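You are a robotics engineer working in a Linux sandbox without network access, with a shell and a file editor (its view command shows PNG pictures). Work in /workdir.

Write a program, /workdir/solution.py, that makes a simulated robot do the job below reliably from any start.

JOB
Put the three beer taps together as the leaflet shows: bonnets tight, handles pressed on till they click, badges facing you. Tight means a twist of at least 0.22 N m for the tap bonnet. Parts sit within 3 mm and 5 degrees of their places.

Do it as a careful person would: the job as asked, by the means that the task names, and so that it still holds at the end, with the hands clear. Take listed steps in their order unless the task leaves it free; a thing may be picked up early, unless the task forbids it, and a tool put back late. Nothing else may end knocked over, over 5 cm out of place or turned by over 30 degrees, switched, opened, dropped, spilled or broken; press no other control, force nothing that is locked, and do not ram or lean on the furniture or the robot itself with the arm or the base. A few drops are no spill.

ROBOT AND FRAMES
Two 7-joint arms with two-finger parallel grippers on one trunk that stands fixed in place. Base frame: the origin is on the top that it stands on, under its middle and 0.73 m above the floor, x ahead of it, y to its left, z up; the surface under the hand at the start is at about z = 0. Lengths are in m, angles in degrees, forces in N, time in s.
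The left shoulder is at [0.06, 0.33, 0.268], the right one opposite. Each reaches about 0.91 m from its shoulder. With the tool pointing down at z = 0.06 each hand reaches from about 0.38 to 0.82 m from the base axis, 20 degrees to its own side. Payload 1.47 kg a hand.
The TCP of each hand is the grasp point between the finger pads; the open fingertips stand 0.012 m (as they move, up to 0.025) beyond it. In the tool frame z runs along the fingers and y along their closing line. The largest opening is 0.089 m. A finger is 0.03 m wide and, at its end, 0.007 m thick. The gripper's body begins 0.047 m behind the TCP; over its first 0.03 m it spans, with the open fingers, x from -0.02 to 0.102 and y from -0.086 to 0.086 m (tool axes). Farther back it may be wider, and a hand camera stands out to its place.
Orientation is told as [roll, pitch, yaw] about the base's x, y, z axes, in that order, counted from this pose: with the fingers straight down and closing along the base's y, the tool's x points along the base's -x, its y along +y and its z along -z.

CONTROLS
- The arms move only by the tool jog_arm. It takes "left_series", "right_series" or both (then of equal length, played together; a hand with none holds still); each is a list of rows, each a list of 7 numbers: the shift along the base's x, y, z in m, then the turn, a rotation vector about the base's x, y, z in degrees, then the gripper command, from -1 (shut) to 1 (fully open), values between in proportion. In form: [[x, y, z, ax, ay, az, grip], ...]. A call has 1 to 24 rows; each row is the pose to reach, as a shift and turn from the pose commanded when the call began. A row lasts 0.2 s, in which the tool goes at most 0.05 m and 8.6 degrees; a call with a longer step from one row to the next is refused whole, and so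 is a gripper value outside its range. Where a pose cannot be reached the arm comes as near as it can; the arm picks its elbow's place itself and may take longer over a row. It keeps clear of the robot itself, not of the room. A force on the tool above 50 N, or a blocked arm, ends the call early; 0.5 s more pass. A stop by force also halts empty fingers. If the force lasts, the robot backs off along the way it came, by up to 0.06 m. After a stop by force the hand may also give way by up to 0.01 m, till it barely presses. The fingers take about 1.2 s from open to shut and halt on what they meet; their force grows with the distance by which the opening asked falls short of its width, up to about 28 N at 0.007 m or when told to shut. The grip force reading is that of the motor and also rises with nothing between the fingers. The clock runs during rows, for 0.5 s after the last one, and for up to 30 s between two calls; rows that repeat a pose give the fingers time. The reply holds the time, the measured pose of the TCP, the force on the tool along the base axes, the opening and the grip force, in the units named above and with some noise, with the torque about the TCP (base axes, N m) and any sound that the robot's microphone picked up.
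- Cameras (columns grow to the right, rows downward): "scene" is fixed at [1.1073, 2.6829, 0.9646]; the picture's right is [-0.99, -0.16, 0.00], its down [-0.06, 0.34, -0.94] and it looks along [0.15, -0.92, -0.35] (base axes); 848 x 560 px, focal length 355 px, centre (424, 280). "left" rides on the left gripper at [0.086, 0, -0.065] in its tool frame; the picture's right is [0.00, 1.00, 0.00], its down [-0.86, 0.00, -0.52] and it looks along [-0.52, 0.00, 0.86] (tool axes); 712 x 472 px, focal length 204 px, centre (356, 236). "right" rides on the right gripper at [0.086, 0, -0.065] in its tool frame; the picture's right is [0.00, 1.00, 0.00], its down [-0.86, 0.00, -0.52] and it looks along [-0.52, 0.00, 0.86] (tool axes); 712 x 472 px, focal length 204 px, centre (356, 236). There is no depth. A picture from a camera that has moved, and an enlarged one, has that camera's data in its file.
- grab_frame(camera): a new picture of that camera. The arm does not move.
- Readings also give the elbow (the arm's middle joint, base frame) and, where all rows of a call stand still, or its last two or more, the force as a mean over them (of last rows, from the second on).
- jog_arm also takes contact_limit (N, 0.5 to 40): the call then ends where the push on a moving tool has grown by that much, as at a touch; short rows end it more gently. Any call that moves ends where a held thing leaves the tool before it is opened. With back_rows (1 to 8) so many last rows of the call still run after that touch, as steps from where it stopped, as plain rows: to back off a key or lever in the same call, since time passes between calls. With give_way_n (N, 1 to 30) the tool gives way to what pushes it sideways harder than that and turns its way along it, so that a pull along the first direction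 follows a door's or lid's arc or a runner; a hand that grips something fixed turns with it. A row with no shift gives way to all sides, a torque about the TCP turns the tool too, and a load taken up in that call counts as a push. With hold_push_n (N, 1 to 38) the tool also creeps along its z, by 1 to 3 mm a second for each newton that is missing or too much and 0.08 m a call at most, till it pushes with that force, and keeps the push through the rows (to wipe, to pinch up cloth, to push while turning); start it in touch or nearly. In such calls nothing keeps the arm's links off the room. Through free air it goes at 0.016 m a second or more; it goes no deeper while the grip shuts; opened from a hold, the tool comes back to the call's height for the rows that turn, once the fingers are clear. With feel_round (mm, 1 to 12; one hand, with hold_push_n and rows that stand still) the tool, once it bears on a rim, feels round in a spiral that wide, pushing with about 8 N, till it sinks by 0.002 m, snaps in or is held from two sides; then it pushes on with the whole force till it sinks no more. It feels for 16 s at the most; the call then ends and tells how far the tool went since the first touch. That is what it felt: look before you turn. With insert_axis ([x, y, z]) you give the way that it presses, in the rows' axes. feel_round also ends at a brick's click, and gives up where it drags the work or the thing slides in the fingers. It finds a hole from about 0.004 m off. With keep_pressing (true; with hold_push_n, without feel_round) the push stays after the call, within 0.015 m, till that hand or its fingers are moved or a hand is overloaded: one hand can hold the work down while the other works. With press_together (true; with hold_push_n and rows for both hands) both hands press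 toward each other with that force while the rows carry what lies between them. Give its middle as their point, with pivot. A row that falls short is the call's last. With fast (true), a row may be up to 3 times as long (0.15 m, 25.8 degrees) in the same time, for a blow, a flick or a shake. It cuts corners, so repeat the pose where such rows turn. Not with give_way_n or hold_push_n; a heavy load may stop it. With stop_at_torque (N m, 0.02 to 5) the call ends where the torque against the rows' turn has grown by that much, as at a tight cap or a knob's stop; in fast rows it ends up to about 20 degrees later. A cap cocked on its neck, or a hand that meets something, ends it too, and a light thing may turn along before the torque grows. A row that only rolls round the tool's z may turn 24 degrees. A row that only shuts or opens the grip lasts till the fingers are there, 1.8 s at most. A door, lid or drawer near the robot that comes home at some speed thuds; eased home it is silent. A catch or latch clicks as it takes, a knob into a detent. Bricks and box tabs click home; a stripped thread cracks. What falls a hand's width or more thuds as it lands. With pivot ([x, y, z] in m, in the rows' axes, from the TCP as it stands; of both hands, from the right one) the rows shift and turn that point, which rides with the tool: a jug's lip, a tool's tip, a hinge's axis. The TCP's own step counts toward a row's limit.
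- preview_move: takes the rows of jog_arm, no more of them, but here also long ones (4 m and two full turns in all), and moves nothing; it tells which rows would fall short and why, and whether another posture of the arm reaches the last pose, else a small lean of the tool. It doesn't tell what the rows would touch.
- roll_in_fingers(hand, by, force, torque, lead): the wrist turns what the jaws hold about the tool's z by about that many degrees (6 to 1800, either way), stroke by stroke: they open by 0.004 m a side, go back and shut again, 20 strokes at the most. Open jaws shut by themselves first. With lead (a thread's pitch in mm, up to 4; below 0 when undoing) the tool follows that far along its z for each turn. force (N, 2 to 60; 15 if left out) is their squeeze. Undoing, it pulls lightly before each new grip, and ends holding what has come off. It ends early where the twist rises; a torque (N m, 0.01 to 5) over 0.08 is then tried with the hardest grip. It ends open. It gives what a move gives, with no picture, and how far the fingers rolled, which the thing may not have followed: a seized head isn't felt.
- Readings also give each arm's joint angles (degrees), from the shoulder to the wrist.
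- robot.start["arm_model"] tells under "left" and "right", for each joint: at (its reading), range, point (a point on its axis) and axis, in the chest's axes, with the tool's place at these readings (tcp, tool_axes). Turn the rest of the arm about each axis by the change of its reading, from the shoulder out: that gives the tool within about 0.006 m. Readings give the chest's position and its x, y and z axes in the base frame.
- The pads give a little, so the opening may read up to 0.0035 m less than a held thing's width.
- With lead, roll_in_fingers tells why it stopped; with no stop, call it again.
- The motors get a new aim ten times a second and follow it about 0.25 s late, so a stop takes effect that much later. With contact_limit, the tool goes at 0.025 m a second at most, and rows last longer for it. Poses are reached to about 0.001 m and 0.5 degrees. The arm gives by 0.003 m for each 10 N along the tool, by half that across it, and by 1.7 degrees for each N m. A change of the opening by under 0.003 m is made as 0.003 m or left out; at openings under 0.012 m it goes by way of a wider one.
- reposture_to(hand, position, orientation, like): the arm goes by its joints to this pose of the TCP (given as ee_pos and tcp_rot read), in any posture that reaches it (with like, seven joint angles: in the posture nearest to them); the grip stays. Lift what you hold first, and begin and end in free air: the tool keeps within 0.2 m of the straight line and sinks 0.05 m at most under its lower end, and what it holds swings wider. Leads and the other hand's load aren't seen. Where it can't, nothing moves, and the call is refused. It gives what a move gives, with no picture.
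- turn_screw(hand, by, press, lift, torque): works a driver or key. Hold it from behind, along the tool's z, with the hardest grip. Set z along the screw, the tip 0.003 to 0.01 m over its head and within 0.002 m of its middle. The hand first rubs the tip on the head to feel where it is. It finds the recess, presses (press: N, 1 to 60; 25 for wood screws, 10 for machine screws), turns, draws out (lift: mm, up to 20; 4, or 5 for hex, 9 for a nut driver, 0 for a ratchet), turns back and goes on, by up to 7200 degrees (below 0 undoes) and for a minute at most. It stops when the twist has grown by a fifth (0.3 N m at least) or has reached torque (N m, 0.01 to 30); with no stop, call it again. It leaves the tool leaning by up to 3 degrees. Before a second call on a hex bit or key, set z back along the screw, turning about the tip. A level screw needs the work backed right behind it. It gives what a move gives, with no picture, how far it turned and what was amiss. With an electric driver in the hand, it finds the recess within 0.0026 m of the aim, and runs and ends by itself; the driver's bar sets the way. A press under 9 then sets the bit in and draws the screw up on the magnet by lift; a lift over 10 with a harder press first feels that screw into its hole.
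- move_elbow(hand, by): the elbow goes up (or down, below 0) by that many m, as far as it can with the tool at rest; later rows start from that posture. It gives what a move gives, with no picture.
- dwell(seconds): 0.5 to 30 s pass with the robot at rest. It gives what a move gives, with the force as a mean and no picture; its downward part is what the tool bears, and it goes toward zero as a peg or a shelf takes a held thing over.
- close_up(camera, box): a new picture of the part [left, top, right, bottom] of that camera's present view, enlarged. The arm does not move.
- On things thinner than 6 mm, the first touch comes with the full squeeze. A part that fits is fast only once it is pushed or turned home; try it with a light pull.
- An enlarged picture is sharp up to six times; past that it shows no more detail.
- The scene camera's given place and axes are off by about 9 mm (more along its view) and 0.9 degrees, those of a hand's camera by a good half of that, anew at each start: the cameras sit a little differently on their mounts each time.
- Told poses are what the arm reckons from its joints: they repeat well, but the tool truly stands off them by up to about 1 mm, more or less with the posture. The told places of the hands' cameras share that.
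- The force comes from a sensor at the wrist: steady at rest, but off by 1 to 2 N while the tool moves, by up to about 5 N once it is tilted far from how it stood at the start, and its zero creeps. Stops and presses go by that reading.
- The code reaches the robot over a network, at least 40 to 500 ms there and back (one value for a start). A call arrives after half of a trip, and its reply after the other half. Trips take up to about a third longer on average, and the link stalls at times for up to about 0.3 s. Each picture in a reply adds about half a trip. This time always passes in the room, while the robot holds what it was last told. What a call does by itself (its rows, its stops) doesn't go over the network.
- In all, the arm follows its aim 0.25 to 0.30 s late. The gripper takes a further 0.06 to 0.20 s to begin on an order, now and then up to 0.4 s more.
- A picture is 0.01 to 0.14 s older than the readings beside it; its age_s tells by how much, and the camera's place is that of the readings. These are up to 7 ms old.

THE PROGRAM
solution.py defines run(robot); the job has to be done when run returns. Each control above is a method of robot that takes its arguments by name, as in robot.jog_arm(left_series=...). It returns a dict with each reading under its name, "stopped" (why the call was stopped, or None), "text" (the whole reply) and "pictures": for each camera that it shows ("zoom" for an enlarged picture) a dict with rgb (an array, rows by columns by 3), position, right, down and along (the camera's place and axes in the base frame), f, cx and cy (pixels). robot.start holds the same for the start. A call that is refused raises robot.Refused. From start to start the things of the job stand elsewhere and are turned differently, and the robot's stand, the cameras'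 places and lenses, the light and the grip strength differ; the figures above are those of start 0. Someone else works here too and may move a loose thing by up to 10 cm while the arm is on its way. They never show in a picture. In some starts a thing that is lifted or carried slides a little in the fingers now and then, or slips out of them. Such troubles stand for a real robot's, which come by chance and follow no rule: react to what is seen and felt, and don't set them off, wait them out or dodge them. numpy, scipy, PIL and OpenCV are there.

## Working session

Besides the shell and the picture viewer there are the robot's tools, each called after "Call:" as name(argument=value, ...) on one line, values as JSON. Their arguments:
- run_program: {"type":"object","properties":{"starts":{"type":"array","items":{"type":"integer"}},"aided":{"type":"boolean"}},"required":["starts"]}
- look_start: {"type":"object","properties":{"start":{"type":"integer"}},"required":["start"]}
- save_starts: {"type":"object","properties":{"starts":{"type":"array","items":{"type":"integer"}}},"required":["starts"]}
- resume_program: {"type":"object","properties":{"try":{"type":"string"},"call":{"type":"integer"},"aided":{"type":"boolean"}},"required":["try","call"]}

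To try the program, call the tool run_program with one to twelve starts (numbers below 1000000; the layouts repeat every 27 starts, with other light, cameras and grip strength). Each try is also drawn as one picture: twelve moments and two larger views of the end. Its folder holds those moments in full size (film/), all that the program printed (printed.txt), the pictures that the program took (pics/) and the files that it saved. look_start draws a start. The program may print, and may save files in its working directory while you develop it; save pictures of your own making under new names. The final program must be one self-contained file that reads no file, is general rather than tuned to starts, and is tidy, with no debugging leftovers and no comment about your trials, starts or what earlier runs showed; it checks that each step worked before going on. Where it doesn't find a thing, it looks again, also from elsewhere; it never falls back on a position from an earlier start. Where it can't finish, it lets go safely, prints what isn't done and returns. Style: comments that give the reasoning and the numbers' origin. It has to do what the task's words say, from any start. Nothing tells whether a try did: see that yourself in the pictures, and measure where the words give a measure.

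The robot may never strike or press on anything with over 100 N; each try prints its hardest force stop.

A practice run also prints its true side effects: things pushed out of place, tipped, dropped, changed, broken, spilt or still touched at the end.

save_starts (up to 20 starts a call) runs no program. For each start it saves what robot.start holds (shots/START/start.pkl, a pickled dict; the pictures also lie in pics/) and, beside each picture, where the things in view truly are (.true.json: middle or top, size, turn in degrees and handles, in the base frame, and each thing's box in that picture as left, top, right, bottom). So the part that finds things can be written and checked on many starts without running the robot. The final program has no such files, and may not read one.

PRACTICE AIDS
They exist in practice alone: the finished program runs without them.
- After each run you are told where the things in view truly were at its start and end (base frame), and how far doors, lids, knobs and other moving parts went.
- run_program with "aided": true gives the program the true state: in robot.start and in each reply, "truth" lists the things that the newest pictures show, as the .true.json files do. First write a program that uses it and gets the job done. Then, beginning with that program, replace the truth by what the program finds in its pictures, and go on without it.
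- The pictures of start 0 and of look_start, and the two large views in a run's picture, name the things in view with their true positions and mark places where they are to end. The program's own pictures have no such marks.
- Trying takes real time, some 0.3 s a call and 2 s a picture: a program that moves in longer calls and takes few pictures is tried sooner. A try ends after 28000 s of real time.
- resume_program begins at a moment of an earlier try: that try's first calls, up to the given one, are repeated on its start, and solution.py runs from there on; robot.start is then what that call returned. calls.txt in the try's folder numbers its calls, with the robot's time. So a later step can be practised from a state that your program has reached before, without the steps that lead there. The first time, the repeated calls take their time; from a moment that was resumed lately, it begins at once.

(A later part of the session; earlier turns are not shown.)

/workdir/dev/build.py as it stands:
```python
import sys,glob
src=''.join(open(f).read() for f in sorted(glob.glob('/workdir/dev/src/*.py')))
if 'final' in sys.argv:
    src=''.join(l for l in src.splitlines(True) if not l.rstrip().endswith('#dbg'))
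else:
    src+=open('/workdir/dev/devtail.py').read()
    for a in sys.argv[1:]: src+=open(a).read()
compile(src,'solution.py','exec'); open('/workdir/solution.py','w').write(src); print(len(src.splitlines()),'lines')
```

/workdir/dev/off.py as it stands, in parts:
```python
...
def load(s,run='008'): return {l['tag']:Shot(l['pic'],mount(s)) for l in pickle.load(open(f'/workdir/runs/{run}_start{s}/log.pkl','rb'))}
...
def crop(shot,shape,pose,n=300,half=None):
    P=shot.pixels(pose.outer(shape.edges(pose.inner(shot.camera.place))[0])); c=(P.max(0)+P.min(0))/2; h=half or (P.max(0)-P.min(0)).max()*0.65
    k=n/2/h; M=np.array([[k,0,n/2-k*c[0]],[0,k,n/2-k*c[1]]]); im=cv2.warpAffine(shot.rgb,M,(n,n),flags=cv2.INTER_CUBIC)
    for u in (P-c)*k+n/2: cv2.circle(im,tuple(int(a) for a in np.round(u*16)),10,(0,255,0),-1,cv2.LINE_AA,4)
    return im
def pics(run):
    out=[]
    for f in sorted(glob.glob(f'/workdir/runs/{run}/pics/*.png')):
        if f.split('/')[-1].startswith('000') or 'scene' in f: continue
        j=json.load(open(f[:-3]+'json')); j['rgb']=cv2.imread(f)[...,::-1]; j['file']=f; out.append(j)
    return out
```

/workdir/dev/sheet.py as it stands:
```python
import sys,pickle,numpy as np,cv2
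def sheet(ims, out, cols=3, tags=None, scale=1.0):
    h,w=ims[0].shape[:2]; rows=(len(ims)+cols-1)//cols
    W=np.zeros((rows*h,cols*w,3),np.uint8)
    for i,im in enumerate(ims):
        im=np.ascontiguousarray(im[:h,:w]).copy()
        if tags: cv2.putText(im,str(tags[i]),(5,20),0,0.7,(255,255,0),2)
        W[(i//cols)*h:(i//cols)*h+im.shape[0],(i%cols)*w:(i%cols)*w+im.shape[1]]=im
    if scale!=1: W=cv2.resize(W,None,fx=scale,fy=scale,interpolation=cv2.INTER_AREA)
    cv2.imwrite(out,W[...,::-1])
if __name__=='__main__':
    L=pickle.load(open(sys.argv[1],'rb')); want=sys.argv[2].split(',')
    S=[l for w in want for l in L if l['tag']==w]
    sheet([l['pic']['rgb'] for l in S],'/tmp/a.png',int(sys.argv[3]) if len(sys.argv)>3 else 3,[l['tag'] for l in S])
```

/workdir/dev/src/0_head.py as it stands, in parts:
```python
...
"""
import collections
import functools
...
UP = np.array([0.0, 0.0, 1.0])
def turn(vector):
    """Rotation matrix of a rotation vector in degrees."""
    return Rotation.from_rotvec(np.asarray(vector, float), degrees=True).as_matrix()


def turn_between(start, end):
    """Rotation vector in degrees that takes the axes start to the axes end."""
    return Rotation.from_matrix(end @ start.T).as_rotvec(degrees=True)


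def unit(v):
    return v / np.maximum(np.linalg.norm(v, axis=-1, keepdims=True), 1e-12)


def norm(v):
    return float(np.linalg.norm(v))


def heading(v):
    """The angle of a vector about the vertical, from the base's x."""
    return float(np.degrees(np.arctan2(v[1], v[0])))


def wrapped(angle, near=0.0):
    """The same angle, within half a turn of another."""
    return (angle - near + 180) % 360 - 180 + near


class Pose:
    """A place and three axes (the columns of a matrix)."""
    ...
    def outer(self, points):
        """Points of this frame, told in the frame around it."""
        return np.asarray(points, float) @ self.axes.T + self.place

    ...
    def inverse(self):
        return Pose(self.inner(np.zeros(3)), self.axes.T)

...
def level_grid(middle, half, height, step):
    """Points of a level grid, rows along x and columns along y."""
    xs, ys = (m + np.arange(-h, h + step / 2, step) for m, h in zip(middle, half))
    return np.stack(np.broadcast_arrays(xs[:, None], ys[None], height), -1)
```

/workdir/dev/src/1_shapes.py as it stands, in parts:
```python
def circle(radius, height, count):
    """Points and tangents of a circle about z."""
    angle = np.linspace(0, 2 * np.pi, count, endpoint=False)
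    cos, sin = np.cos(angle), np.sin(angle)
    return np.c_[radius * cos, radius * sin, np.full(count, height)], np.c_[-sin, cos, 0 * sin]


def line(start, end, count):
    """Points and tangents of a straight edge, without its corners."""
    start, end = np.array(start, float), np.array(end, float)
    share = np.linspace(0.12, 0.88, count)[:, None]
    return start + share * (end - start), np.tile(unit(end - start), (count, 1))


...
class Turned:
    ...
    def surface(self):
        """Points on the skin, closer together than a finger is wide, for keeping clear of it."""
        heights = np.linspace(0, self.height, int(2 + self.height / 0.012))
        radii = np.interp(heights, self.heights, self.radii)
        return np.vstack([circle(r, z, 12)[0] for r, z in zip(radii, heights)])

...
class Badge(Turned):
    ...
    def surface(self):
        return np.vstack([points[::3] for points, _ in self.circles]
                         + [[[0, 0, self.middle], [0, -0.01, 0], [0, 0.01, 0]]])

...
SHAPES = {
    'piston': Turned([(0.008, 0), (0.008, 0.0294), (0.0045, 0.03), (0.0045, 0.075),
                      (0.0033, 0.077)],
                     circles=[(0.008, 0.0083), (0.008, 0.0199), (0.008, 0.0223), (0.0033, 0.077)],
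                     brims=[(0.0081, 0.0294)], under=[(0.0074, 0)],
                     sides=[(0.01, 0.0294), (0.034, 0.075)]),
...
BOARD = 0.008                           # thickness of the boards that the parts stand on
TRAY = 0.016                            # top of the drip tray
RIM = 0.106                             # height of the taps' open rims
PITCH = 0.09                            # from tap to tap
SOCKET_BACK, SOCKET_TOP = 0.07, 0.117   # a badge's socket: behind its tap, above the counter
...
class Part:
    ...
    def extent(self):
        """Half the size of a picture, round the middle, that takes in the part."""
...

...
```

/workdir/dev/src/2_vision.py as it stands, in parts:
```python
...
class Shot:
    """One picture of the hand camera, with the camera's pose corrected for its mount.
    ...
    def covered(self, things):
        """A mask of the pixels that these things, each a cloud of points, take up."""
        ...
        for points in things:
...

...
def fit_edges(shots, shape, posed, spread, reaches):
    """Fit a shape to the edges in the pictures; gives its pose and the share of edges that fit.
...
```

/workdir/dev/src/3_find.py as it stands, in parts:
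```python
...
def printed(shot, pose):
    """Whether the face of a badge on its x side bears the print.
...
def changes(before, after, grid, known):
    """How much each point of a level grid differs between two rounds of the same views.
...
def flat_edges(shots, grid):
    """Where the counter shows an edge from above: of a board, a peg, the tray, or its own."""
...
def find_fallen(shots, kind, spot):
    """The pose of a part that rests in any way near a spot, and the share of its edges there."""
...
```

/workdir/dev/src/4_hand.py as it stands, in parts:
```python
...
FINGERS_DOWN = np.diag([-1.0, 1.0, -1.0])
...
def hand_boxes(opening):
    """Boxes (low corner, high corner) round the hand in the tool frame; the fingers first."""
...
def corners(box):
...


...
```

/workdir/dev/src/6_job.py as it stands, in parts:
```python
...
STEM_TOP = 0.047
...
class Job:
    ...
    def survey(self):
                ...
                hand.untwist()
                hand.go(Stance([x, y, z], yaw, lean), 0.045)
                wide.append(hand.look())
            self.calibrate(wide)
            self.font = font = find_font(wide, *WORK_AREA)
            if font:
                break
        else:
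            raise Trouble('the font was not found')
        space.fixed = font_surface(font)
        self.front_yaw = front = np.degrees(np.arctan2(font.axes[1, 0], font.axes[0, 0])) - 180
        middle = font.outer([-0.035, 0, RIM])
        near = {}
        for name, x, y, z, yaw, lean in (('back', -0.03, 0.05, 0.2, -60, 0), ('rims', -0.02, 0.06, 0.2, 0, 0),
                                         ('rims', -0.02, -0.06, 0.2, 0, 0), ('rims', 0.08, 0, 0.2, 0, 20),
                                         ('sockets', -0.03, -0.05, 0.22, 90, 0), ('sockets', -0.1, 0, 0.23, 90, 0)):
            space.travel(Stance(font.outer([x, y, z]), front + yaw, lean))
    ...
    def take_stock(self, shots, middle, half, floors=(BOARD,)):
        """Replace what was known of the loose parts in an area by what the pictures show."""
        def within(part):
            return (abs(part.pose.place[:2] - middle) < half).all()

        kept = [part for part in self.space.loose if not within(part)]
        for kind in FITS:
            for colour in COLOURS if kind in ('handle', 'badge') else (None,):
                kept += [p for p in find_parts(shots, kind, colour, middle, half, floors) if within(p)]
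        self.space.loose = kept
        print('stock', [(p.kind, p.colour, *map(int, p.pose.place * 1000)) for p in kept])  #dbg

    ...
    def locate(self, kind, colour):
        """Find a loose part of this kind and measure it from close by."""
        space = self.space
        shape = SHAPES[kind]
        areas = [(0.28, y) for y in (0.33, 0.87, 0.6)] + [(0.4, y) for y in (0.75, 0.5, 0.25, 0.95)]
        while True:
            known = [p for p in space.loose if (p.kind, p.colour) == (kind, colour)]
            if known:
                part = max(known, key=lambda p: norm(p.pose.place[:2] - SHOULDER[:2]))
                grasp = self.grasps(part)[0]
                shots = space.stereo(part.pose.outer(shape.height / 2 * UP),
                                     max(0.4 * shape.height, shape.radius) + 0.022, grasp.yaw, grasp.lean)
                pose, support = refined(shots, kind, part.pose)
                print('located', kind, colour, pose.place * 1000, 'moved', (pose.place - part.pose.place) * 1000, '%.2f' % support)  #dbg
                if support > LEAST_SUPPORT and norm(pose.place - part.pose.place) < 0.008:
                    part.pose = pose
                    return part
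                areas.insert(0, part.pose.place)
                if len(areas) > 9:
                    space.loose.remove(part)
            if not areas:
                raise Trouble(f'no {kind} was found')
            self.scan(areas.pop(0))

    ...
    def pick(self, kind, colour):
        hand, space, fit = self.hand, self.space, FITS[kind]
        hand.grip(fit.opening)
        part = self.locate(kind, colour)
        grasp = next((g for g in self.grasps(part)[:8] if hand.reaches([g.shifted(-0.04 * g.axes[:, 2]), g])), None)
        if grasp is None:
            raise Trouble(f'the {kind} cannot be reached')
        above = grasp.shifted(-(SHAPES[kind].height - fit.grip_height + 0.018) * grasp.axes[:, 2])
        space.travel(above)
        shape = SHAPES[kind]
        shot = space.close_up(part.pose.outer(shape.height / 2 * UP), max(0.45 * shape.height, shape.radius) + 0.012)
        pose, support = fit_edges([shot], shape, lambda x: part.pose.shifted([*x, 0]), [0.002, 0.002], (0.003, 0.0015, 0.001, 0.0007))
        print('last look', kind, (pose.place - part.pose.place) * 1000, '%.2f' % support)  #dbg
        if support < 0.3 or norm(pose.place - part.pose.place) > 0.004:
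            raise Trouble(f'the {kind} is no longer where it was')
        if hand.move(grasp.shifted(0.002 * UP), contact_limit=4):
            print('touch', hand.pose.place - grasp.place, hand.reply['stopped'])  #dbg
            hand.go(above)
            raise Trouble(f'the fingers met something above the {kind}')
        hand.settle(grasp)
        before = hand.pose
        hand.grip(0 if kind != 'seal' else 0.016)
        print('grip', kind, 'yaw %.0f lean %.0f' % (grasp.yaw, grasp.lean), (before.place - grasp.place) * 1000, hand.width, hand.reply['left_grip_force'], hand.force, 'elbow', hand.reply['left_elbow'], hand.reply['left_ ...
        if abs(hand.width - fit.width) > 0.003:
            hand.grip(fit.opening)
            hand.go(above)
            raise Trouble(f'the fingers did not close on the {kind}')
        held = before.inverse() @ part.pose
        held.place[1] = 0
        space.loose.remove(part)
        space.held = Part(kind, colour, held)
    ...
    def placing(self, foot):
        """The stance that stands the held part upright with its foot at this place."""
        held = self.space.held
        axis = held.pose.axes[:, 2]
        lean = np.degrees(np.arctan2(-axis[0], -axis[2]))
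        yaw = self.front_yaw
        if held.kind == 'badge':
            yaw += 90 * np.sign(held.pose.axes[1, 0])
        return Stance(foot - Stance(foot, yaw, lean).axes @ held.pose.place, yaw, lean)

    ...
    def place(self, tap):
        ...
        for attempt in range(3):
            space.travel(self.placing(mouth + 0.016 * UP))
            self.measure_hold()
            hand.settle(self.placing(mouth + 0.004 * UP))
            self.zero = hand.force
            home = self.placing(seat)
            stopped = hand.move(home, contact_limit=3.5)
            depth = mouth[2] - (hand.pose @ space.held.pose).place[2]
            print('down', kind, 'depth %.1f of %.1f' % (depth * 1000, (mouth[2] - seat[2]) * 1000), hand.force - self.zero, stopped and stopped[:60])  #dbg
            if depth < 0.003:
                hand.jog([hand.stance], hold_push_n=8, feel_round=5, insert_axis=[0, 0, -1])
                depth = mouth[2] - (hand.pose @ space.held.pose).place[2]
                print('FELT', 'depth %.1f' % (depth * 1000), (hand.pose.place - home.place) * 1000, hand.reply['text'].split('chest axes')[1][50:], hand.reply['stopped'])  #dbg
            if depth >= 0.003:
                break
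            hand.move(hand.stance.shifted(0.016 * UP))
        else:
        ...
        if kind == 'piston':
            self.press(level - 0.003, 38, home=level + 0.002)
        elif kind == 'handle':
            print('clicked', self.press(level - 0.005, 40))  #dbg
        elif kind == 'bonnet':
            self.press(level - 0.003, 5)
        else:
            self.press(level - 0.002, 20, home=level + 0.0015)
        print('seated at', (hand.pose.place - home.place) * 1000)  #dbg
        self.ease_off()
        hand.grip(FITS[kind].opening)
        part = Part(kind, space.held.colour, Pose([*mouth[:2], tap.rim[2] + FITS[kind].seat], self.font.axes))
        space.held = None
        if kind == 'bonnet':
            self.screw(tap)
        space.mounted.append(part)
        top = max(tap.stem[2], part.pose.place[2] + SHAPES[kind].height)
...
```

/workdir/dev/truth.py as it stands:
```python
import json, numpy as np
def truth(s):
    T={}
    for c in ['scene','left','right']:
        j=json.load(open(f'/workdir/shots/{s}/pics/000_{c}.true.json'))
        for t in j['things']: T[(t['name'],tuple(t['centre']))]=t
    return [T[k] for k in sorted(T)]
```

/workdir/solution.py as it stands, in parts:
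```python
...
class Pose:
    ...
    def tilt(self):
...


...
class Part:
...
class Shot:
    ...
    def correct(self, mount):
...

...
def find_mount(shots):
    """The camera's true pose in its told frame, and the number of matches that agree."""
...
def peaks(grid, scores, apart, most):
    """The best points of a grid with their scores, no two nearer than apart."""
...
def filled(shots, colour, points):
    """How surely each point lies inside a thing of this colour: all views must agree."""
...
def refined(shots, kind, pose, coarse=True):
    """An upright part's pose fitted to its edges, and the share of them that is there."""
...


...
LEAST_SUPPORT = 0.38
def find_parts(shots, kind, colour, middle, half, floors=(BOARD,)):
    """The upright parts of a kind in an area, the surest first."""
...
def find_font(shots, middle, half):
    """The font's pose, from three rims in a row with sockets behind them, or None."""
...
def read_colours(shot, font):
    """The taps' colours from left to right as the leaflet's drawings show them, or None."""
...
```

```bash
cd /workdir; cat > /tmp/lib.py <<'E'
exec(open('/workdir/dev/off.py').read())
import re
def run_mount(run):
    m=[l for l in open(f'/workdir/runs/{run}/printed.txt') if l.startswith('mount')][-1]
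    a,b=[np.array(x.split(),float) for x in re.findall(r'\[(.*?)\]',m)]
    return Pose(a/1000,turn(b))
def shots_of(run,M=None):
    """(index in log, reply, Shot) of every picture that the program asked for"""
    M=M or run_mount(run); L=pickle.load(open(f'/workdir/runs/{run}/log.pkl','rb')); P=pics(run); out=[]; last=None
    for i,e in enumerate(L):
        if 'left_ee_pos' in e[2]: last=e[2]
        if e[0] in('grab_frame','close_up'):
            want='left' if e[0]=='grab_frame' else 'zoom'
            while want not in P[0]['file'].split('/')[-1]: P.pop(0)
            p=P.pop(0)
            tool=Pose(last['left_ee_pos'],Rotation.from_euler('xyz',last['left_tcp_rot'],degrees=True).as_matrix()@FINGERS_DOWN)
            s=Shot(p,M,[tool.outer(corners(b)) for b in hand_boxes(last['left_width'])[:6]]); s.tool=tool; s.reply=last; s.i=i; s.file=p['file']
            out.append(s)
    return L,out
E
cat > /tmp/p7.py <<'E'
exec(open('/tmp/lib.py').read())
ims=[]
for run,k in (('026_start12',0),('026_start9',0),('026_start9',1),('026_start9',2)):
    L,S=shots_of(run)
    devs=[i for i,e in enumerate(L) if e[0]=='dev' and e[1]['kind']=='badge']
    two=[s for s in S if s.i>devs[k]][:2]
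    y=0.55+0.09*k
    tr=[t for e in L[two[1].i:two[1].i+3] if e[2].get('truth') for t in (e[2]['truth']['things'] if isinstance(e[2]['truth'],dict) else e[2]['truth']) if 'badge' in t['name'] and abs(t['centre'][1]-y)<.01 and t['centre'][0]<.2][:1]
    p0=Pose([.19,y,.1])
    pose,s=fit_edges(two,SHAPES['badge'],lambda x:Pose(p0.place+x[:3],turn([0,x[3],x[4]])),[.002]*3+[3,3],ROUGH)
    print(run,tr,pose.place,turn_between(np.eye(3),pose.axes),pose.outer([0,0,.0395]),s)
    ims+=[crop(t,SHAPES['badge'],pose,380) for t in two]
sheet(ims,'/tmp/a.png',4)
E
python3 /tmp/p7.py
```

```text
026_start12 [{'name': 'teal badge', 'centre': [0.188, 0.55, 0.14], 'size': [0.06, 0.008, 0.079], 'yaw': 90.0, 'tilt': 4, 'foot_top_z': [0.1, 0.179]}] [0.187 0.55  0.102] [0.    4.282 1.403] [0.19  0.55  0.141] 0.2631578947368421
026_start9 [{'name': 'teal badge', 'centre': [0.19, 0.55, 0.14], 'size': [0.06, 0.008, 0.079], 'yaw': 90.0, 'tilt': 0, 'foot_top_z': [0.1, 0.179]}] [0.19 0.55 0.1 ] [ 0.     0.068 -0.171] [0.19 0.55 0.14] 0.6336633663366337
026_start9 [{'name': 'orange badge', 'centre': [0.192, 0.64, 0.14], 'size': [0.06, 0.008, 0.079], 'yaw': 90.0, 'tilt': 3, 'foot_top_z': [0.1, 0.179]}] [0.189 0.64  0.101] [0.    2.933 0.051] [0.191 0.64  0.14 ] 0.7631578947368421
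026_start9 [{'name': 'purple badge', 'centre': [0.19, 0.73, 0.14], 'size': [0.06, 0.008, 0.079], 'yaw': 90.0, 'tilt': 0, 'foot_top_z': [0.1, 0.179]}] [0.189 0.73  0.1  ] [0.    0.063 0.028] [0.189 0.73  0.14 ] 0.6567164179104478
```

View /tmp/a.png

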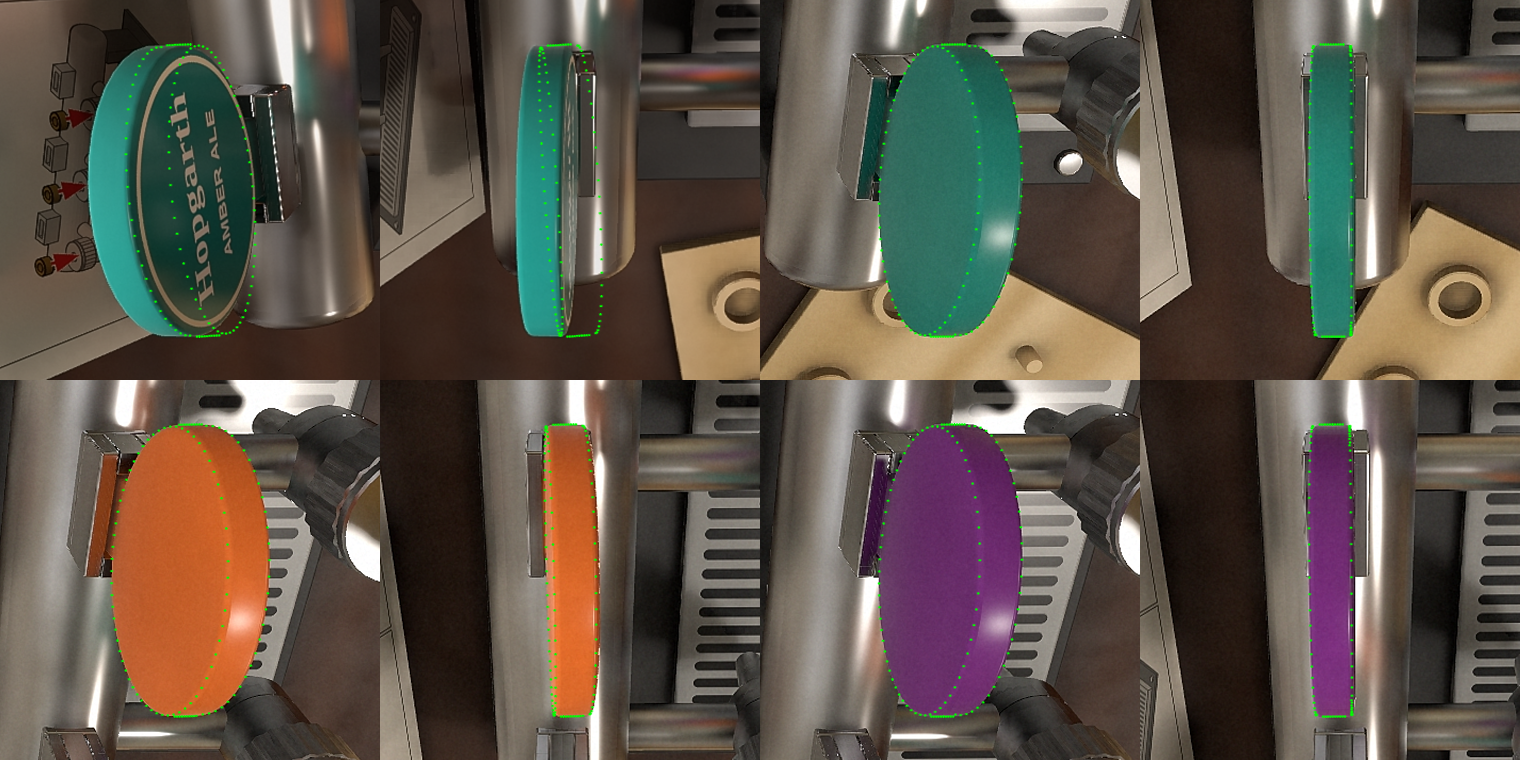

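```bash
cd /workdir; cat > dev/src/4_hand.py <<'E'


# ------------------------------------------------------------------------------------------------
# The arm. The font and all parts are within the left arm's reach, so it works alone.
# ------------------------------------------------------------------------------------------------

SHOULDER = np.array([0.06, 0.33, 0.268])
UPPER_ARM, FOREARM = 0.298, 0.351
FULL_OPENING = 0.0889
FINGERS_DOWN = np.diag([-1.0, 1.0, -1.0])


class Trouble(Exception):
    """A step did not work; it may be tried again."""


class Blocked(Exception):
    """The arm itself met something; going on would only lean on it again."""


class Stance(Pose):
    """A pose of the tool: turned by yaw, with the wrist leant to the camera's side by lean.

    The fingers always close along a level line. yaw is not wrapped, since the wrist cannot turn
    all the way round.
    """

    def __init__(self, place, yaw, lean=0.0):
        super().__init__(place, turn(yaw * UP) @ turn([0, -lean, 0]) @ FINGERS_DOWN)
        self.yaw, self.lean = float(yaw), float(lean)

    def shifted(self, shift):
        return Stance(self.place + shift, self.yaw, self.lean)

    def backed(self, distance):
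        """The stance drawn back along the fingers."""
        return self.shifted(-distance * self.axes[:, 2])

    def path_to(self, goal, step, degrees):
        swing = np.hypot(goal.yaw - self.yaw, goal.lean - self.lean)
        count = int(np.ceil(max(norm(goal.place - self.place) / step, swing / degrees, 1e-6)))
        start, end = ([*s.place, s.yaw, s.lean] for s in (self, goal))
        return [Stance(v[:3], *v[3:]) for v in np.linspace(start, end, count + 1)[1:]]


def outward(place):
    """The yaw at which the camera is on the side away from the shoulder: mid-range for joint 7."""
    return heading(place - SHOULDER) - 180


def comfortable(stance):
    """Whether the arm holds this stance clear of the wall and with its wrist well in range.

    The arm keeps clear of itself only, and a wall and a window sill are close behind it. So its
    posture is worked out here, with the elbow straight above the line from shoulder to wrist.
    """
    tool = stance.axes[:, 2]
    flange = stance.place - 0.247 * tool - SHOULDER
    if np.hypot(flange[0], flange[1]) < 0.17:
        return False
    forearm = unit(flange * [1, 1, 0])
    for _ in range(5):
        # The wrist's centre is 0.076 m off the tool's axis toward the forearm, hence the rounds.
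        offset = unit(forearm - tool * (forearm @ tool))
        wrist = flange - 0.076 * offset
        reach, out = norm(wrist), unit(wrist * [1, 1, 0])
        if not 0.13 < reach < 0.63:
            return False
        rise = np.arcsin(wrist[2] / reach) + np.arccos(
            (UPPER_ARM ** 2 + reach ** 2 - FOREARM ** 2) / (2 * UPPER_ARM * reach))
        elbow = UPPER_ARM * (np.cos(rise) * out + np.sin(rise) * UP)
        # The forearm's axis points 12.75 degrees below the line from elbow to wrist.
        slope = np.arctan2((wrist - elbow)[2], (wrist - elbow) @ out) - np.radians(12.75)
        forearm = np.cos(slope) * out + np.sin(slope) * UP
    roll = np.degrees(np.arctan2(tool[1] * out[0] - tool[0] * out[1],
                                 tool @ (np.sin(slope) * out - np.cos(slope) * UP)))
    bend = np.degrees(np.arccos(forearm @ tool))
    twist = heading(offset @ stance.axes)
    # The elbow and its housing, 0.11 m to its side, stay 0.06 m and more from the wall at
    # x = -0.24. Swung far to the right, the shoulder's housing would turn toward the sill.
    elbow_x = SHOULDER[0] + elbow[0]
    clear = elbow_x > -0.095 and elbow_x - 0.11 * out[1] > -0.18 and heading(out) > -35
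    # With the wrist nearly straight, its joints spin for a small move of the tool.
    return (clear and bend > 15 and abs(roll) < 115 and abs(twist) < 158
            and abs(stance.yaw - outward(flange + SHOULDER)) < 158)


def fingertip(opening):
    """How far the fingertips stand beyond the TCP: they swing on links 0.055 m long."""
    return np.sqrt(0.055 ** 2 - (opening / 2 - 0.009) ** 2) - 0.03


@functools.cache
def hand_boxes(opening):
    """Boxes (low corner, high corner) round the hand in the tool frame: three for each finger,
    then the links, the gripper's body, the wrist and the camera."""
    tip, half = fingertip(opening), opening / 2
    finger = [((-0.015, half, tip - 0.012), (0.015, half + 0.008, tip)),
              ((-0.015, half, tip - 0.047), (0.015, half + 0.014, tip - 0.012)),
              ((-0.012, half, tip - 0.058), (0.012, half + 0.025, tip - 0.04))]
    other = [((a[0], -b[1], a[2]), (b[0], -a[1], b[2])) for a, b in finger]
    links = 0.056 + 0.35 * opening
    return np.array(finger + other + [
        ((-0.012, -links, -0.08), (0.012, links, max(tip - 0.07, -0.047) - 0.003)),
        ((-0.02, -0.052, -0.077), (0.02, 0.052, -0.047)),
        ((-0.055, -0.055, -0.25), (0.045, 0.055, -0.077)),
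        ((0.04, -0.018, -0.12), (0.11, 0.018, -0.056))])


def corners(box):
    return np.array(list(itertools.product(*zip(*box))))


def gap(points, boxes):
    """The least distance of any of the points from any of the boxes."""
    boxes = np.asarray(boxes, float)
    outside = np.maximum(boxes[:, None, 0] - points, points - boxes[:, None, 1])
    return float(np.sqrt((np.maximum(outside, 0) ** 2).sum(axis=2).min(initial=1.0)))


class Hand:
    """The left arm with its gripper and camera.

    pose is what the arm reads, stance what it is meant to hold, and aim the pose from which the
    robot counts the next rows.
    """

    def __init__(self, robot):
        self.robot = robot
        self.take(robot.start)
        self.stance = Stance(self.pose.place, wrapped(robot.start['left_tcp_rot'][2], -135))
        self.aim = self.pose
        self.opening = self.width
        self.holds = 0.0  # the width of what is carried
        self.clicks = 0
        self.mount = Pose(np.zeros(3))
        first = Shot(robot.start['pictures']['left'], self.mount)
        self.camera = self.pose.inverse() @ first.told
        self.f, self.size = first.f, first.size

    def call(self, control, **arguments):
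        try:
            return getattr(self.robot, control)(**arguments)
        except self.robot.Refused as refusal:
            raise Trouble(f'{control} was refused: {refusal}') from None

    def take(self, reply):
        self.reply = reply
        axes = Rotation.from_euler('xyz', reply['left_tcp_rot'], degrees=True).as_matrix()
        self.pose = Pose(reply['left_ee_pos'], axes @ FINGERS_DOWN)
        self.force = np.array(reply['left_force'])
        self.twist = reply['left_moment'][2]
        self.width = reply['left_width']

    def rows(self, stances):
        grip = np.clip(2 * self.opening / FULL_OPENING - 1, -1, 1)
        return [np.r_[s.place - self.aim.place, turn_between(self.aim.axes, s.axes), grip].tolist()
                for s in stances]

    def lost_hold(self):
        # The pads give by up to 0.0035 m.
        return self.width < self.holds - 0.004

    def jog(self, stances, **options):
        """Go through these stances; gives why the move was stopped, or None."""
        self.take(self.call('jog_arm', left_series=self.rows(stances), **options))
        stopped = self.reply['stopped']
        self.clicks += 'snap' in self.reply['text'] or 'click' in self.reply['text']
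        if stopped or 'hold_push_n' in options:
            near = min([self.stance] + stances,
                       key=lambda s: norm(turn_between(s.axes, self.pose.axes)))
            yaw = near.yaw + turn_between(near.axes, self.pose.axes)[2]
            self.stance, self.aim = Stance(self.pose.place, yaw, near.lean), self.pose
        else:
            self.stance = self.aim = stances[-1]
        if 'on something outside' in (stopped or ''):
            raise Blocked(stopped)
        if self.lost_hold():
            raise Trouble('the part left the fingers')
        return stopped

    def move(self, goal, step=0.035, **options):
        """Go straight to a stance; gives why the move was stopped, or None."""
        # Steps stay under a row's 0.05 m and 8.6 degrees; the last row repeats to come to rest.
        path = self.stance.path_to(goal, step, 7.5)
        for k in range(0, len(path), 20):
            rows = path[k:k + 20]
            stopped = self.jog(rows + rows[-1:], **options)
            if stopped:
                return stopped
        return None

    def go(self, goal, step=0.035):
        """Go straight to a stance through free air."""
        for _ in range(2):
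            stopped = self.move(goal, step)
            if stopped:
                raise Trouble(f'the arm was stopped: {stopped}')
            if norm(self.pose.place - goal.place) < 0.004:
                # In free air what is left is the arm's own error; half is made up next time.
                self.aim = Pose((self.aim.place + self.pose.place) / 2,
                                turn(turn_between(goal.axes, self.pose.axes) / 2) @ goal.axes)
                return
            self.stance, self.aim = Stance(self.pose.place, goal.yaw, goal.lean), self.pose
        raise Trouble('the arm fell short of its goal')

    def settle(self, goal):
        """Go to a stance to within 0.3 mm sideways, about the play in the parts' fits."""
        for _ in range(4):
            self.go(goal)
            if norm((self.pose.place - goal.place) * [1, 1, 0.4]) < 0.0003:
                return

    def ease_off(self):
        """Take the spring out of the arm, so that it does not jump when the fingers open."""
        self.jog([Stance(self.pose.place, self.stance.yaw, self.stance.lean)] * 2)

    def feel_round(self, millimetres):
        """Spiral on a rim till the held part sinks in."""
        if not self.jog([self.stance], hold_push_n=8, feel_round=millimetres,
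                        insert_axis=[0, 0, -1]):
            # The robot's own aim has wandered with the spiral; a stop sets it to the pose read.
            self.move(self.stance.shifted(-0.004 * UP), contact_limit=0.5)

    def untwist(self):
        """Undo the drift of joints 1 and 3 against each other, which turns the upper arm's
        housings toward the wall. Small steps keep the tool where it is."""
        for _ in range(4):
            joints = np.array(self.reply['left_joint angles'])
            if abs(joints[2]) < 18:
                return
            like = joints + np.clip(joints[2], -22, 22) * np.array([1, 0, -1, 0, 0, 0, 0])
            self.aim = self.pose
            self.take(self.call('reposture_to', hand='left', position=self.reply['left_ee_pos'],
                                orientation=self.reply['left_tcp_rot'], like=like.tolist()))

    def reaches(self, stances):
        return 'fall short' not in self.call('preview_move', left_series=self.rows(stances))['text']

    def grip(self, opening):
        self.opening, self.holds = opening, 0.0
        self.jog([self.stance] * 2)

    def park_other(self):
        """Draw the right hand back to its own side, at its height, out of the left wrist's way."""
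        shift = -0.15 - self.reply['right_ee_pos'][1]
        if shift < -0.01:
            rows = [[0, float(y), 0, 0, 0, 0, 1] for y in np.linspace(0, shift, 12)]
            self.take(self.call('jog_arm', right_series=rows))

    def look(self, at=None, extent=None):
        """A picture; if a point is given, enlarged to what lies within extent of it."""
        if at is None:
            picture = self.call('grab_frame', camera='left')['pictures']['left']
        else:
            inner = (self.pose @ self.camera @ self.mount).inner(at)
            zoom = np.clip(self.size[1] / 2 * norm(inner) / (self.f * extent), 1.2, 6)
            half = self.size / 2 / zoom
            middle = np.clip(self.size / 2 + self.f * inner[:2] / inner[2], half, self.size - half)
            box = [int(round(v)) for v in (*(middle - half), *(middle + half))]
            picture = self.call('close_up', camera='left', box=box)['pictures']['zoom']
        fingers = [self.pose.outer(corners(box)) for box in hand_boxes(self.width)[:6]]
        return Shot(picture, self.mount, fingers)
E
cat > dev/src/5_space.py <<'E'


# ------------------------------------------------------------------------------------------------
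# Keeping clear
# ------------------------------------------------------------------------------------------------

def font_surface(font):
    """Points on the taps, sockets, bar and tray, and on the leaflet that leans back behind them."""
    points = []
    for y in (-PITCH, 0, PITCH):
        points += [circle(0.014, z, 10)[0] + [0, y, 0] for z in np.linspace(0.04, RIM, 6)]
        points.append(level_grid((-SOCKET_BACK, y), (0.008, 0.016), SOCKET_TOP, 0.008))
        points.append(level_grid((-0.035, y), (0.02, 0.008), 0.095, 0.008))
    points += [level_grid((-SOCKET_BACK, 0), (0.018, 0.126), z, 0.012) for z in (0.05, 0.075, 0.1)]
    points.append(level_grid((-0.025, 0), (0.07, 0.14), BOARD, 0.01))
    points.append(level_grid((0.01, 0), (0.02, 0.12), TRAY, 0.01))
    points += [level_grid((-0.1 - 0.7 * z, 0.04), (0, 0.26), z, 0.02)
               for z in np.arange(0, 0.28, 0.015)]
    return font.outer(np.vstack([p.reshape(-1, 3) for p in points]))


def stand_surface(part):
    """Points on top of what a part stands in or on: a ring, the rack's rails, a peg or nothing."""
    points = {'piston': circle(0.011, 0.008, 10)[0],
              'badge': level_grid((0, 0), (0.01, 0.04), 0.012, 0.01).reshape(-1, 3),
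              'bonnet': np.zeros((0, 3))}.get(part.kind, circle(0.003, 0.012, 4)[0])
    return part.pose.outer(points)


class Space:
    """What stands on the counter, and the ways of the hand round it."""

    MARGIN = 0.012  # in passing: the error of the models and of a hand that cuts a corner

    def __init__(self, hand):
        self.hand = hand
        self.fixed = np.zeros((0, 3))
        self.loose, self.mounted = [], []
        self.held = None

    def obstacles(self, but=None):
        parts = [part for part in self.loose + self.mounted if part is not but]
        return np.vstack([self.fixed] + [part.surface() for part in parts])

    @staticmethod
    def clearance(stance, points, opening, held=None):
        """How near the hand, with what it holds, comes to the points or to the counter."""
        boxes = hand_boxes(opening)
        near = stance.inner(points[np.linalg.norm(points - stance.place, axis=1) < 0.28])
        # The counter is flat and known, so it may come 3 mm nearer than anything else.
        ends = np.vstack([corners(boxes[k]) for k in (0, -2, -1)])
        clear = min(gap(near, boxes), stance.outer(ends)[:, 2].min() + 0.003)
        if held:
            box = held.shape.box()
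            clear = min(clear, gap(held.pose.inner(near), [box]),
                        (stance @ held.pose).outer(corners(box))[:, 2].min())
        return clear

    def room(self, stance, points):
        return self.clearance(stance, points, self.hand.width, self.held)

    def free(self, stance, points, margin=MARGIN):
        return comfortable(stance) and self.room(stance, points) >= margin

    def travel(self, goal):
        """Take the hand to a stance by the shortest of some ways that keep clear."""
        points, start = self.obstacles(), self.hand.stance

        def open_way(a, b, margin):
            return all(self.free(s, points, margin) for s in a.path_to(b, 0.012, 6))

        def exits(end):
            """Stances above and beside an end, and a test of the way between one and the end."""
            # An end that is close to things may be left in any way that comes no closer.
            margin = min(self.MARGIN, 0.8 * self.room(end, points))
            asides = [np.zeros(3)] + [turn((outward(end.place) + swing) * UP) @ [-out, 0, 0]
                                      for out in (-0.06, 0.06, 0.12) for swing in (-40, 0, 40)]
            found = [end.shifted(aside + rise * UP)
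                     for rise in (0, 0.03, 0.06, 0.1, 0.15, 0.2) for aside in asides]
            return [end] + found[1:], functools.cache(
                lambda s: s is end or open_way(end, s, margin))

        (firsts, may_leave), (lasts, may_arrive) = exits(start), exits(goal)
        ways = [(start, first, last, goal) for first in firsts for last in lasts]
        ways.sort(key=lambda way: sum(norm(a.place - b.place) for a, b in zip(way, way[1:])))
        for _, first, last, _ in ways:
            if may_leave(first) and may_arrive(last) and open_way(first, last, self.MARGIN):
                for stance in dict.fromkeys((first, last, goal)):
                    if stance is not start:
                        if self.free(self.hand.stance, points):
                            self.hand.untwist()
                        self.hand.go(stance)
                return
        raise Trouble('no clear way was found')

    def viewpoint(self, target, yaw, lean=0, distance=0.19, side=0.0, unhidden=False):
        """A free stance, near the one asked for, that sees the target above the fingertips.

        With unhidden, nothing known may stand in the line of sight.
        """
        points = self.obstacles()
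        options = itertools.product((0, 0.03, 0.06, 0.1, 0.15), range(-40, 41, 5),
                                    range(-60, 61, 20))
        # 0.03 m further away costs as much as 18 degrees off the direction asked for.
        for further, more, swing in sorted(options, key=lambda o: np.abs(o) @ [600, 1, 1]):
            # 8 degrees above the camera's axis the fingers are just out of the way.
            sight = (distance + further) * np.array([-0.39, 0, 0.92]) + [0, side, 0]
            axes = Stance(target, yaw + swing, lean + more).axes
            stance = Stance(target - axes @ (self.hand.camera.place + sight), yaw + swing,
                            lean + more)
            if -30 <= stance.lean <= 45 and self.free(stance, points, self.MARGIN + 0.003):
                ray = np.linspace(target - axes @ sight, target - 0.04 * axes @ unit(sight), 16)
                if not unhidden or np.linalg.norm(points - ray[:, None], axis=2).min() > 0.012:
                    return stance
        raise Trouble('no place to look from was found')

    def stereo(self, target, extent, yaw, lean=0, distance=0.19):
        """Two enlarged pictures of what lies within extent of a point, 0.07 m apart."""
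        side = -np.copysign(0.07, (self.hand.pose.place - target) @ Stance(target, yaw).axes[:, 1])
        shots = []
        for offset in (side, 0):
            self.travel(self.viewpoint(target, yaw, lean, distance, offset))
            shots.append(self.hand.look(target, extent))
        return shots

    def look_round(self, target, extent):
        """Enlarged pictures of a point from up to four sides, aslant to show ends and flanks."""
        shots = []
        for swing in (90, 30, -30, -90):
            with contextlib.suppress(Trouble):
                self.travel(self.viewpoint(target, outward(target) + swing, 20, unhidden=True))
                shots.append(self.hand.look(target, extent))
        return shots
E
sed -i 's/^import collections$/import collections\nimport contextlib/' dev/src/0_head.py; grep -h "stopped" runs/024_start3/printed.txt | head -2 | cut -c1-250; python3 - <<'E'
import pickle,glob,collections,re
C=collections.Counter()
for f in sorted(glob.glob('/workdir/runs/02[346]_start*/log.pkl'))+glob.glob('/workdir/runs/01[16]_start*/log.pkl'):
    for e in pickle.load(open(f,'rb')):
        if isinstance(e,tuple) and len(e)>2 and isinstance(e[2],dict):
            if e[2].get('stopped'): C[re.sub(r'\d+(\.\d+)?','N',e[2]['stopped'])[:150]]+=1
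            for l in e[2].get('text','').split('\n'):
                if 'heard' in l: C[l]+=1
for k,v in C.items(): print(v,k)
E
```

```text
down piston depth 3.0 of 30.0 [0.1 0.2 0.5] stopped in row 1 (left hand): the force on the tool changed 
stopped in row 1 (left hand): it sank and bears again, or is held from two sides; the commanded pose is now the measured one stopped in row 1 (left hand): it sank and bears again, or is held from two sides; the commanded pose is now the measured one
123 stopped in row N (left hand): the force on the tool changed by as much as was asked; the commanded pose now lies on the row's line, as far along as th
6 stopped in row N (left hand): it sank and bears again, or is held from two sides; the commanded pose is now the measured one
45 stopped in row N (left hand): the torque grew by the amount asked; the commanded pose is now the measured one
39 heard: snap
33 stopped in row N (left hand): the arm was blocked (upper arm on something outside); the commanded pose is now the measured one
1 stopped in row N (left hand): the arm was blocked; the commanded pose is now the measured one
3 stopped in row N (left hand): the held thing left the tool; the commanded pose is now the measured one
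1 heard: thud
```

```bash
cd /workdir; python3 - <<'E'
p='/workdir/dev/src/4_hand.py'; s=open(p).read()
a=s.index('    def ease_off'); b=s.index('    def untwist')
s=s[:a]+'''    def tare(self):
        """Count the push from here: the sensor's zero creeps and changes with the lean."""
        self.zero = self.force

    def push(self):
        return self.force - self.zero

    def press(self, lowest, most, home=-1.0):
        """Push straight down till the TCP is at the height lowest, the push reaches most, a click
        is heard, or the tool sinks no further once it is under the height home.

        Sideways it gives way to the push, so that a part is led by its guide and does not jam.
        """
        # The tool is pushed aside by 0.15 mm for each newton; along its axis, with the pads, 0.45.
        axis, clicks = self.pose.place + 0.00015 * self.push(), self.clicks
        for _ in range(40):
            push, height = self.push(), self.pose.place[2]
            if push[2] > most or height < lowest or self.clicks > clicks:
                return
            step = min(0.003, 0.00045 * (most - push[2]) + 0.0005)
            side = (0.6 * (axis - self.pose.place) + 0.0002 * push) * [1, 1, 0]
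            stopped = self.jog([self.stance.shifted(side - step * UP)])
            if stopped or (height < home and height - self.pose.place[2] < 0.3 * step):
                return

    def ease_off(self):
        """Take the spring out of the arm, so that it does not jump when the fingers open."""
        self.jog([Stance(self.pose.place, self.stance.yaw, self.stance.lean)] * 2)

    def feel_round(self, millimetres):
        """Spiral on a rim till the held part sinks in."""
        start = self.stance
        if not self.jog([start], hold_push_n=8, feel_round=millimetres, insert_axis=[0, 0, -1]):
            # Without a stop the arm stays sprung: it aims 0.6 mm a newton beyond where it reads.
            self.stance = Stance(self.pose.place, start.yaw, start.lean)
            self.aim = self.stance.shifted(-0.0006 * self.push())

'''+s[b:]
s=s.replace("if stopped or 'hold_push_n' in options:","if stopped:")
s=s.replace("        self.clicks = 0\n","        self.clicks = 0\n        self.zero = self.force\n")
open(p,'w').write(s)
E
cat > dev/src/6_plan.py <<'E'


# ------------------------------------------------------------------------------------------------
# Where to take hold
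# ------------------------------------------------------------------------------------------------

# For each kind of part, in the leaflet's order: its width in the fingers, their opening before
# they close, the fingertips' height above its foot, and its foot's height above the tap's rim
# when it is home. Long parts are held above what goes into the tap; short ones as low as can be.
Fit = collections.namedtuple('Fit', 'width opening grip_height seat')
FITS = {
    'piston': Fit(0.0087, 0.03, 0.043, -0.03),
    'seal': Fit(0.0213, 0.036, 0.0, 0.0),
    'bonnet': Fit(0.035, 0.05, 0.0, -0.0085),
    'collar': Fit(0.02, 0.034, 0.0, 0.0125),
    'handle': Fit(0.0244, 0.042, 0.043, 0.0255),
    'badge': Fit(0.008, 0.024, 0.06, -0.0055),
}
FLOOR_GAP = 0.0022  # under the fingertips: the error of the arm and of a part's measured height

# Near the counter the hand can lean this far before its body or its camera comes down on it.
# That is a quarter turn in all.
LEAN_BACK, LEAN_FORWARD = -55, 35

# The stretch of its axis, as heights above its foot, by which a fallen part is taken: where it is
# thickest, since the fingers cannot get under a thin place.
THICK_PART = {'piston': (0.002, 0.028), 'handle': (0.05, 0.078), 'badge': (0.045, 0.053)}


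def upright_lean(held):
    """The lean of the hand at which a part with this pose in the tool stands upright."""
    return float(np.degrees(np.arctan2(-held.axes[0, 2], -held.axes[2, 2])))


def standing_grasps(space, part):
    """The stances that take an upright part with room to spare, the best first."""
    fit, foot = FITS[part.kind], part.pose.place
    points = space.obstacles(but=part)
    if part.kind == 'badge':
        # By its faces, with the print on the tool's y side.
        yaws = [wrapped(heading(part.pose.axes[:, 0]) - 90, outward(foot))]
    else:
        yaws = outward(foot) + np.arange(-90, 91, 15)
    rated = []
    for yaw, lean in itertools.product(yaws, range(-10, 41, 5)):
        axes, slope = Stance(foot, yaw, lean).axes, np.radians(abs(lean))
        # A leaning fingertip takes the part nearer its lower corner, which stays off the board.
        along = 0.0075 * np.clip(lean / 15, -1, 1)
        height = max(fit.grip_height, FLOOR_GAP + (0.015 - abs(along)) * np.sin(slope))
        grasp = Stance(foot + height * UP - axes @ [along, 0, fingertip(fit.width)], yaw, lean)
        way = [grasp, grasp.backed(0.02), grasp.backed(0.04), grasp.shifted(0.03 * UP)]
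        if all(map(comfortable, way)):
            clear = min(space.clearance(stance, points, fit.opening) for stance in way)
            if clear > 0.002:
                # 2 mm more room is worth 10 degrees of lean, or 60 of yaw away from the taps' yaw.
                rated.append((abs(lean) / 10 + abs(yaw - outward(foot) + 20) / 60
                              - min(clear, space.MARGIN) / 0.002, grasp))
    return [grasp for _, grasp in sorted(rated, key=lambda option: option[0])]


def deepest_grasp(part, yaw, lean, next_lean, floor_gap):
    """The stance that gets most of the pads on a fallen part, and how much that is.

    The fingertips stay off the floor, and as far as they can also off the floor on which the part
    is to be set down at next_lean.
    """
    low, high = THICK_PART.get(part.kind, (0, part.shape.height))
    stretch = part.pose.outer(np.linspace(low, high, 15)[:, None] * UP)
    frame = Stance(stretch.mean(axis=0), yaw, lean)
    stretch, skin = frame.inner(stretch), frame.inner(part.surface())
    x, z = np.mgrid[-15:16, -6:22].reshape(2, -1, 1) / 1000  # the fingertip's middle, to choose

    def spare(lean):
        up = Stance(UP, 0, lean).axes[2]
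        return (x * up[0] + z * up[2] - 0.015 * abs(up[0]) - (skin @ up).min())[:, 0]

    # The pad is 0.03 m wide and as long; a point counts in full from 4 mm inside its edge.
    inside = np.minimum(0.015 - abs(stretch[:, 0] - x), 0.015 - abs(stretch[:, 2] - z + 0.015))
    hold = np.clip(inside / 0.004, 0, 1).mean(axis=1) * (high - low)
    merit = hold - 0.6 * np.maximum(FLOOR_GAP - spare(next_lean), 0) - 0.01 * abs(x[:, 0])
    best = np.where(spare(lean) > floor_gap, merit, -1).argmax()
    tcp = [x[best, 0], 0, z[best, 0] - fingertip(2 * part.shape.radius)]
    return Stance(frame.outer(tcp), yaw, lean), hold[best]


def turning_grasps(space, part, low_edges):
    """Ways to bring a fallen part nearer to upright, the best first.

    Each is a grasp, the lean at which to set the part down, and the quarter turns still needed
    then. As the hand's lean spans a quarter turn, every grasp has a lean at which the part rests.
    """
    middle, width = part.middle(), 2 * part.shape.radius
    if 8 < part.pose.tilt() < 172:
        yaws = wrapped(heading(part.pose.axes[:, 2]) + np.array([0, 180]), outward(middle))
    else:
        yaws = outward(middle) + np.arange(-135, 136, 15)
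    points = np.vstack([space.obstacles(but=part), low_edges])
    rated = []
    for yaw, lean in itertools.product(yaws, range(LEAN_BACK, LEAN_FORWARD + 1, 15)):
        upright = upright_lean(Stance(middle, yaw, lean).inverse() @ part.pose)
        quarters = min((0, 1, -1, 2), key=lambda q: abs(wrapped(upright - 90 * q + 10)) + 4 * abs(q))
        next_lean = np.clip(wrapped(upright - 90 * quarters), LEAN_BACK, LEAN_FORWARD)
        # Beside a board the fingertips may have to stay above it.
        for floor_gap in (FLOOR_GAP, FLOOR_GAP + BOARD):
            grasp, hold = deepest_grasp(part, yaw, lean, next_lean, floor_gap)
            way = [grasp, grasp.backed(0.02), grasp.backed(0.045), grasp.shifted(0.012 * UP)]
            if hold > 0.002 and all(map(comfortable, way)):
                clear = min(space.clearance(grasp, points, width),
                            *(space.clearance(s, points, width + 0.014) for s in way))
                if clear > 0.0015:
                    # A round saved outweighs 4 mm of room, 7 mm of hold or 60 degrees of lean.
                    rated.append((2 * abs(quarters) - min(clear, 0.006) / 0.002
                                  - min(hold, 0.012) / 0.0035 + abs(lean) / 60
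                                  + abs(yaw - outward(middle)) / 180, (grasp, next_lean, quarters)))
    return [way for _, way in sorted(rated, key=lambda option: option[0])]


def turning_place(space, spots, leans, opening):
    """A spot and a yaw at which the hand can work right on the counter at all these leans."""
    points = space.obstacles()
    for spot in spots:
        for swing in sorted(range(-135, 136, 15), key=lambda s: abs(abs(s) - 90 * (len(leans) > 1))):
            # 0.03 m is the TCP's height when a leaning fingertip nearly touches the counter.
            stances = [Stance(spot + 0.03 * UP, outward(spot) + swing, lean) for lean in leans]
            way = [s for at in stances for s in (at, at.backed(0.045), at.shifted(0.05 * UP))]
            if all(comfortable(s) and space.clearance(s, points, opening) > 0.004 for s in way):
                return spot, outward(spot) + swing
    raise Trouble('there is no free place to set the part down')
E
cat > dev/src/7_job.py <<'E'


# ------------------------------------------------------------------------------------------------
# The job
# ------------------------------------------------------------------------------------------------

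# Middle and half size of the counter within the left arm's reach, where the font and the parts
# must be, and of the wider stretch over which a part that falls may roll.
WORK_AREA = (0.3, 0.62), (0.19, 0.46)
COUNTER = (0.28, 0.56), (0.22, 0.56)

# Views (x, y, z, yaw, lean) over the work area from above all that stands there. They differ in
# yaw as much as in place, which the calibration needs. The second lot is for a second try.
VIEWS = ([(0.33, 0.72, 0.33, -10, 0), (0.3, 0.55, 0.3, -90, 0), (0.3, 0.4, 0.27, -170, 12),
          (0.4, 0.35, 0.3, -180, 0), (0.4, 0.6, 0.3, -180, 15), (0.27, 0.64, 0.3, -180, -10),
          (0.4, 0.8, 0.3, -180, 0), (0.27, 0.88, 0.27, -180, 0), (0.3, 0.8, 0.3, -240, 0)],
         [(0.3, 0.75, 0.28, -150, 0), (0.3, 0.62, 0.28, -210, 0), (0.33, 0.5, 0.28, -150, 0)])

FULL_PUSH = 39  # push fits take up to about 35 N; at 50 N the arm stops by itself
TIGHT = 0.3     # N m: the 0.22 asked for, with room for the error of the reading


class Tap:
    def __init__(self, name, rim, socket):
        self.name, self.rim, self.socket = name, rim, socket
        self.stem = rim + STEM_TOP * UP
        self.colour = None

    def mouth(self, kind):
        """Where the foot of a part of this kind first meets the tap."""
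        return {'piston': self.rim, 'badge': self.socket.place}.get(kind, self.stem)

    def part(self, kind):
        """The part of this kind as it sits when it is home."""
        foot = np.r_[self.mouth(kind)[:2], self.rim[2] + FITS[kind].seat]
        colour = self.colour if kind in ('handle', 'badge') else None
        return Part(kind, colour, Pose(foot, self.socket.axes))


class Job:
    def __init__(self, robot):
        self.hand = Hand(robot)
        self.space = Space(self.hand)
        self.taps, self.done = [], set()
        self.front = 0.0        # the yaw that has the camera in front of the font
        self.views = []         # the wide views: stances, with the pictures first taken from them
        self.latest = []        # the newest pictures from these stances
        self.gone = []          # parts as they stood in those first pictures
        self.felt = []          # points at which the fingertips met something unseen
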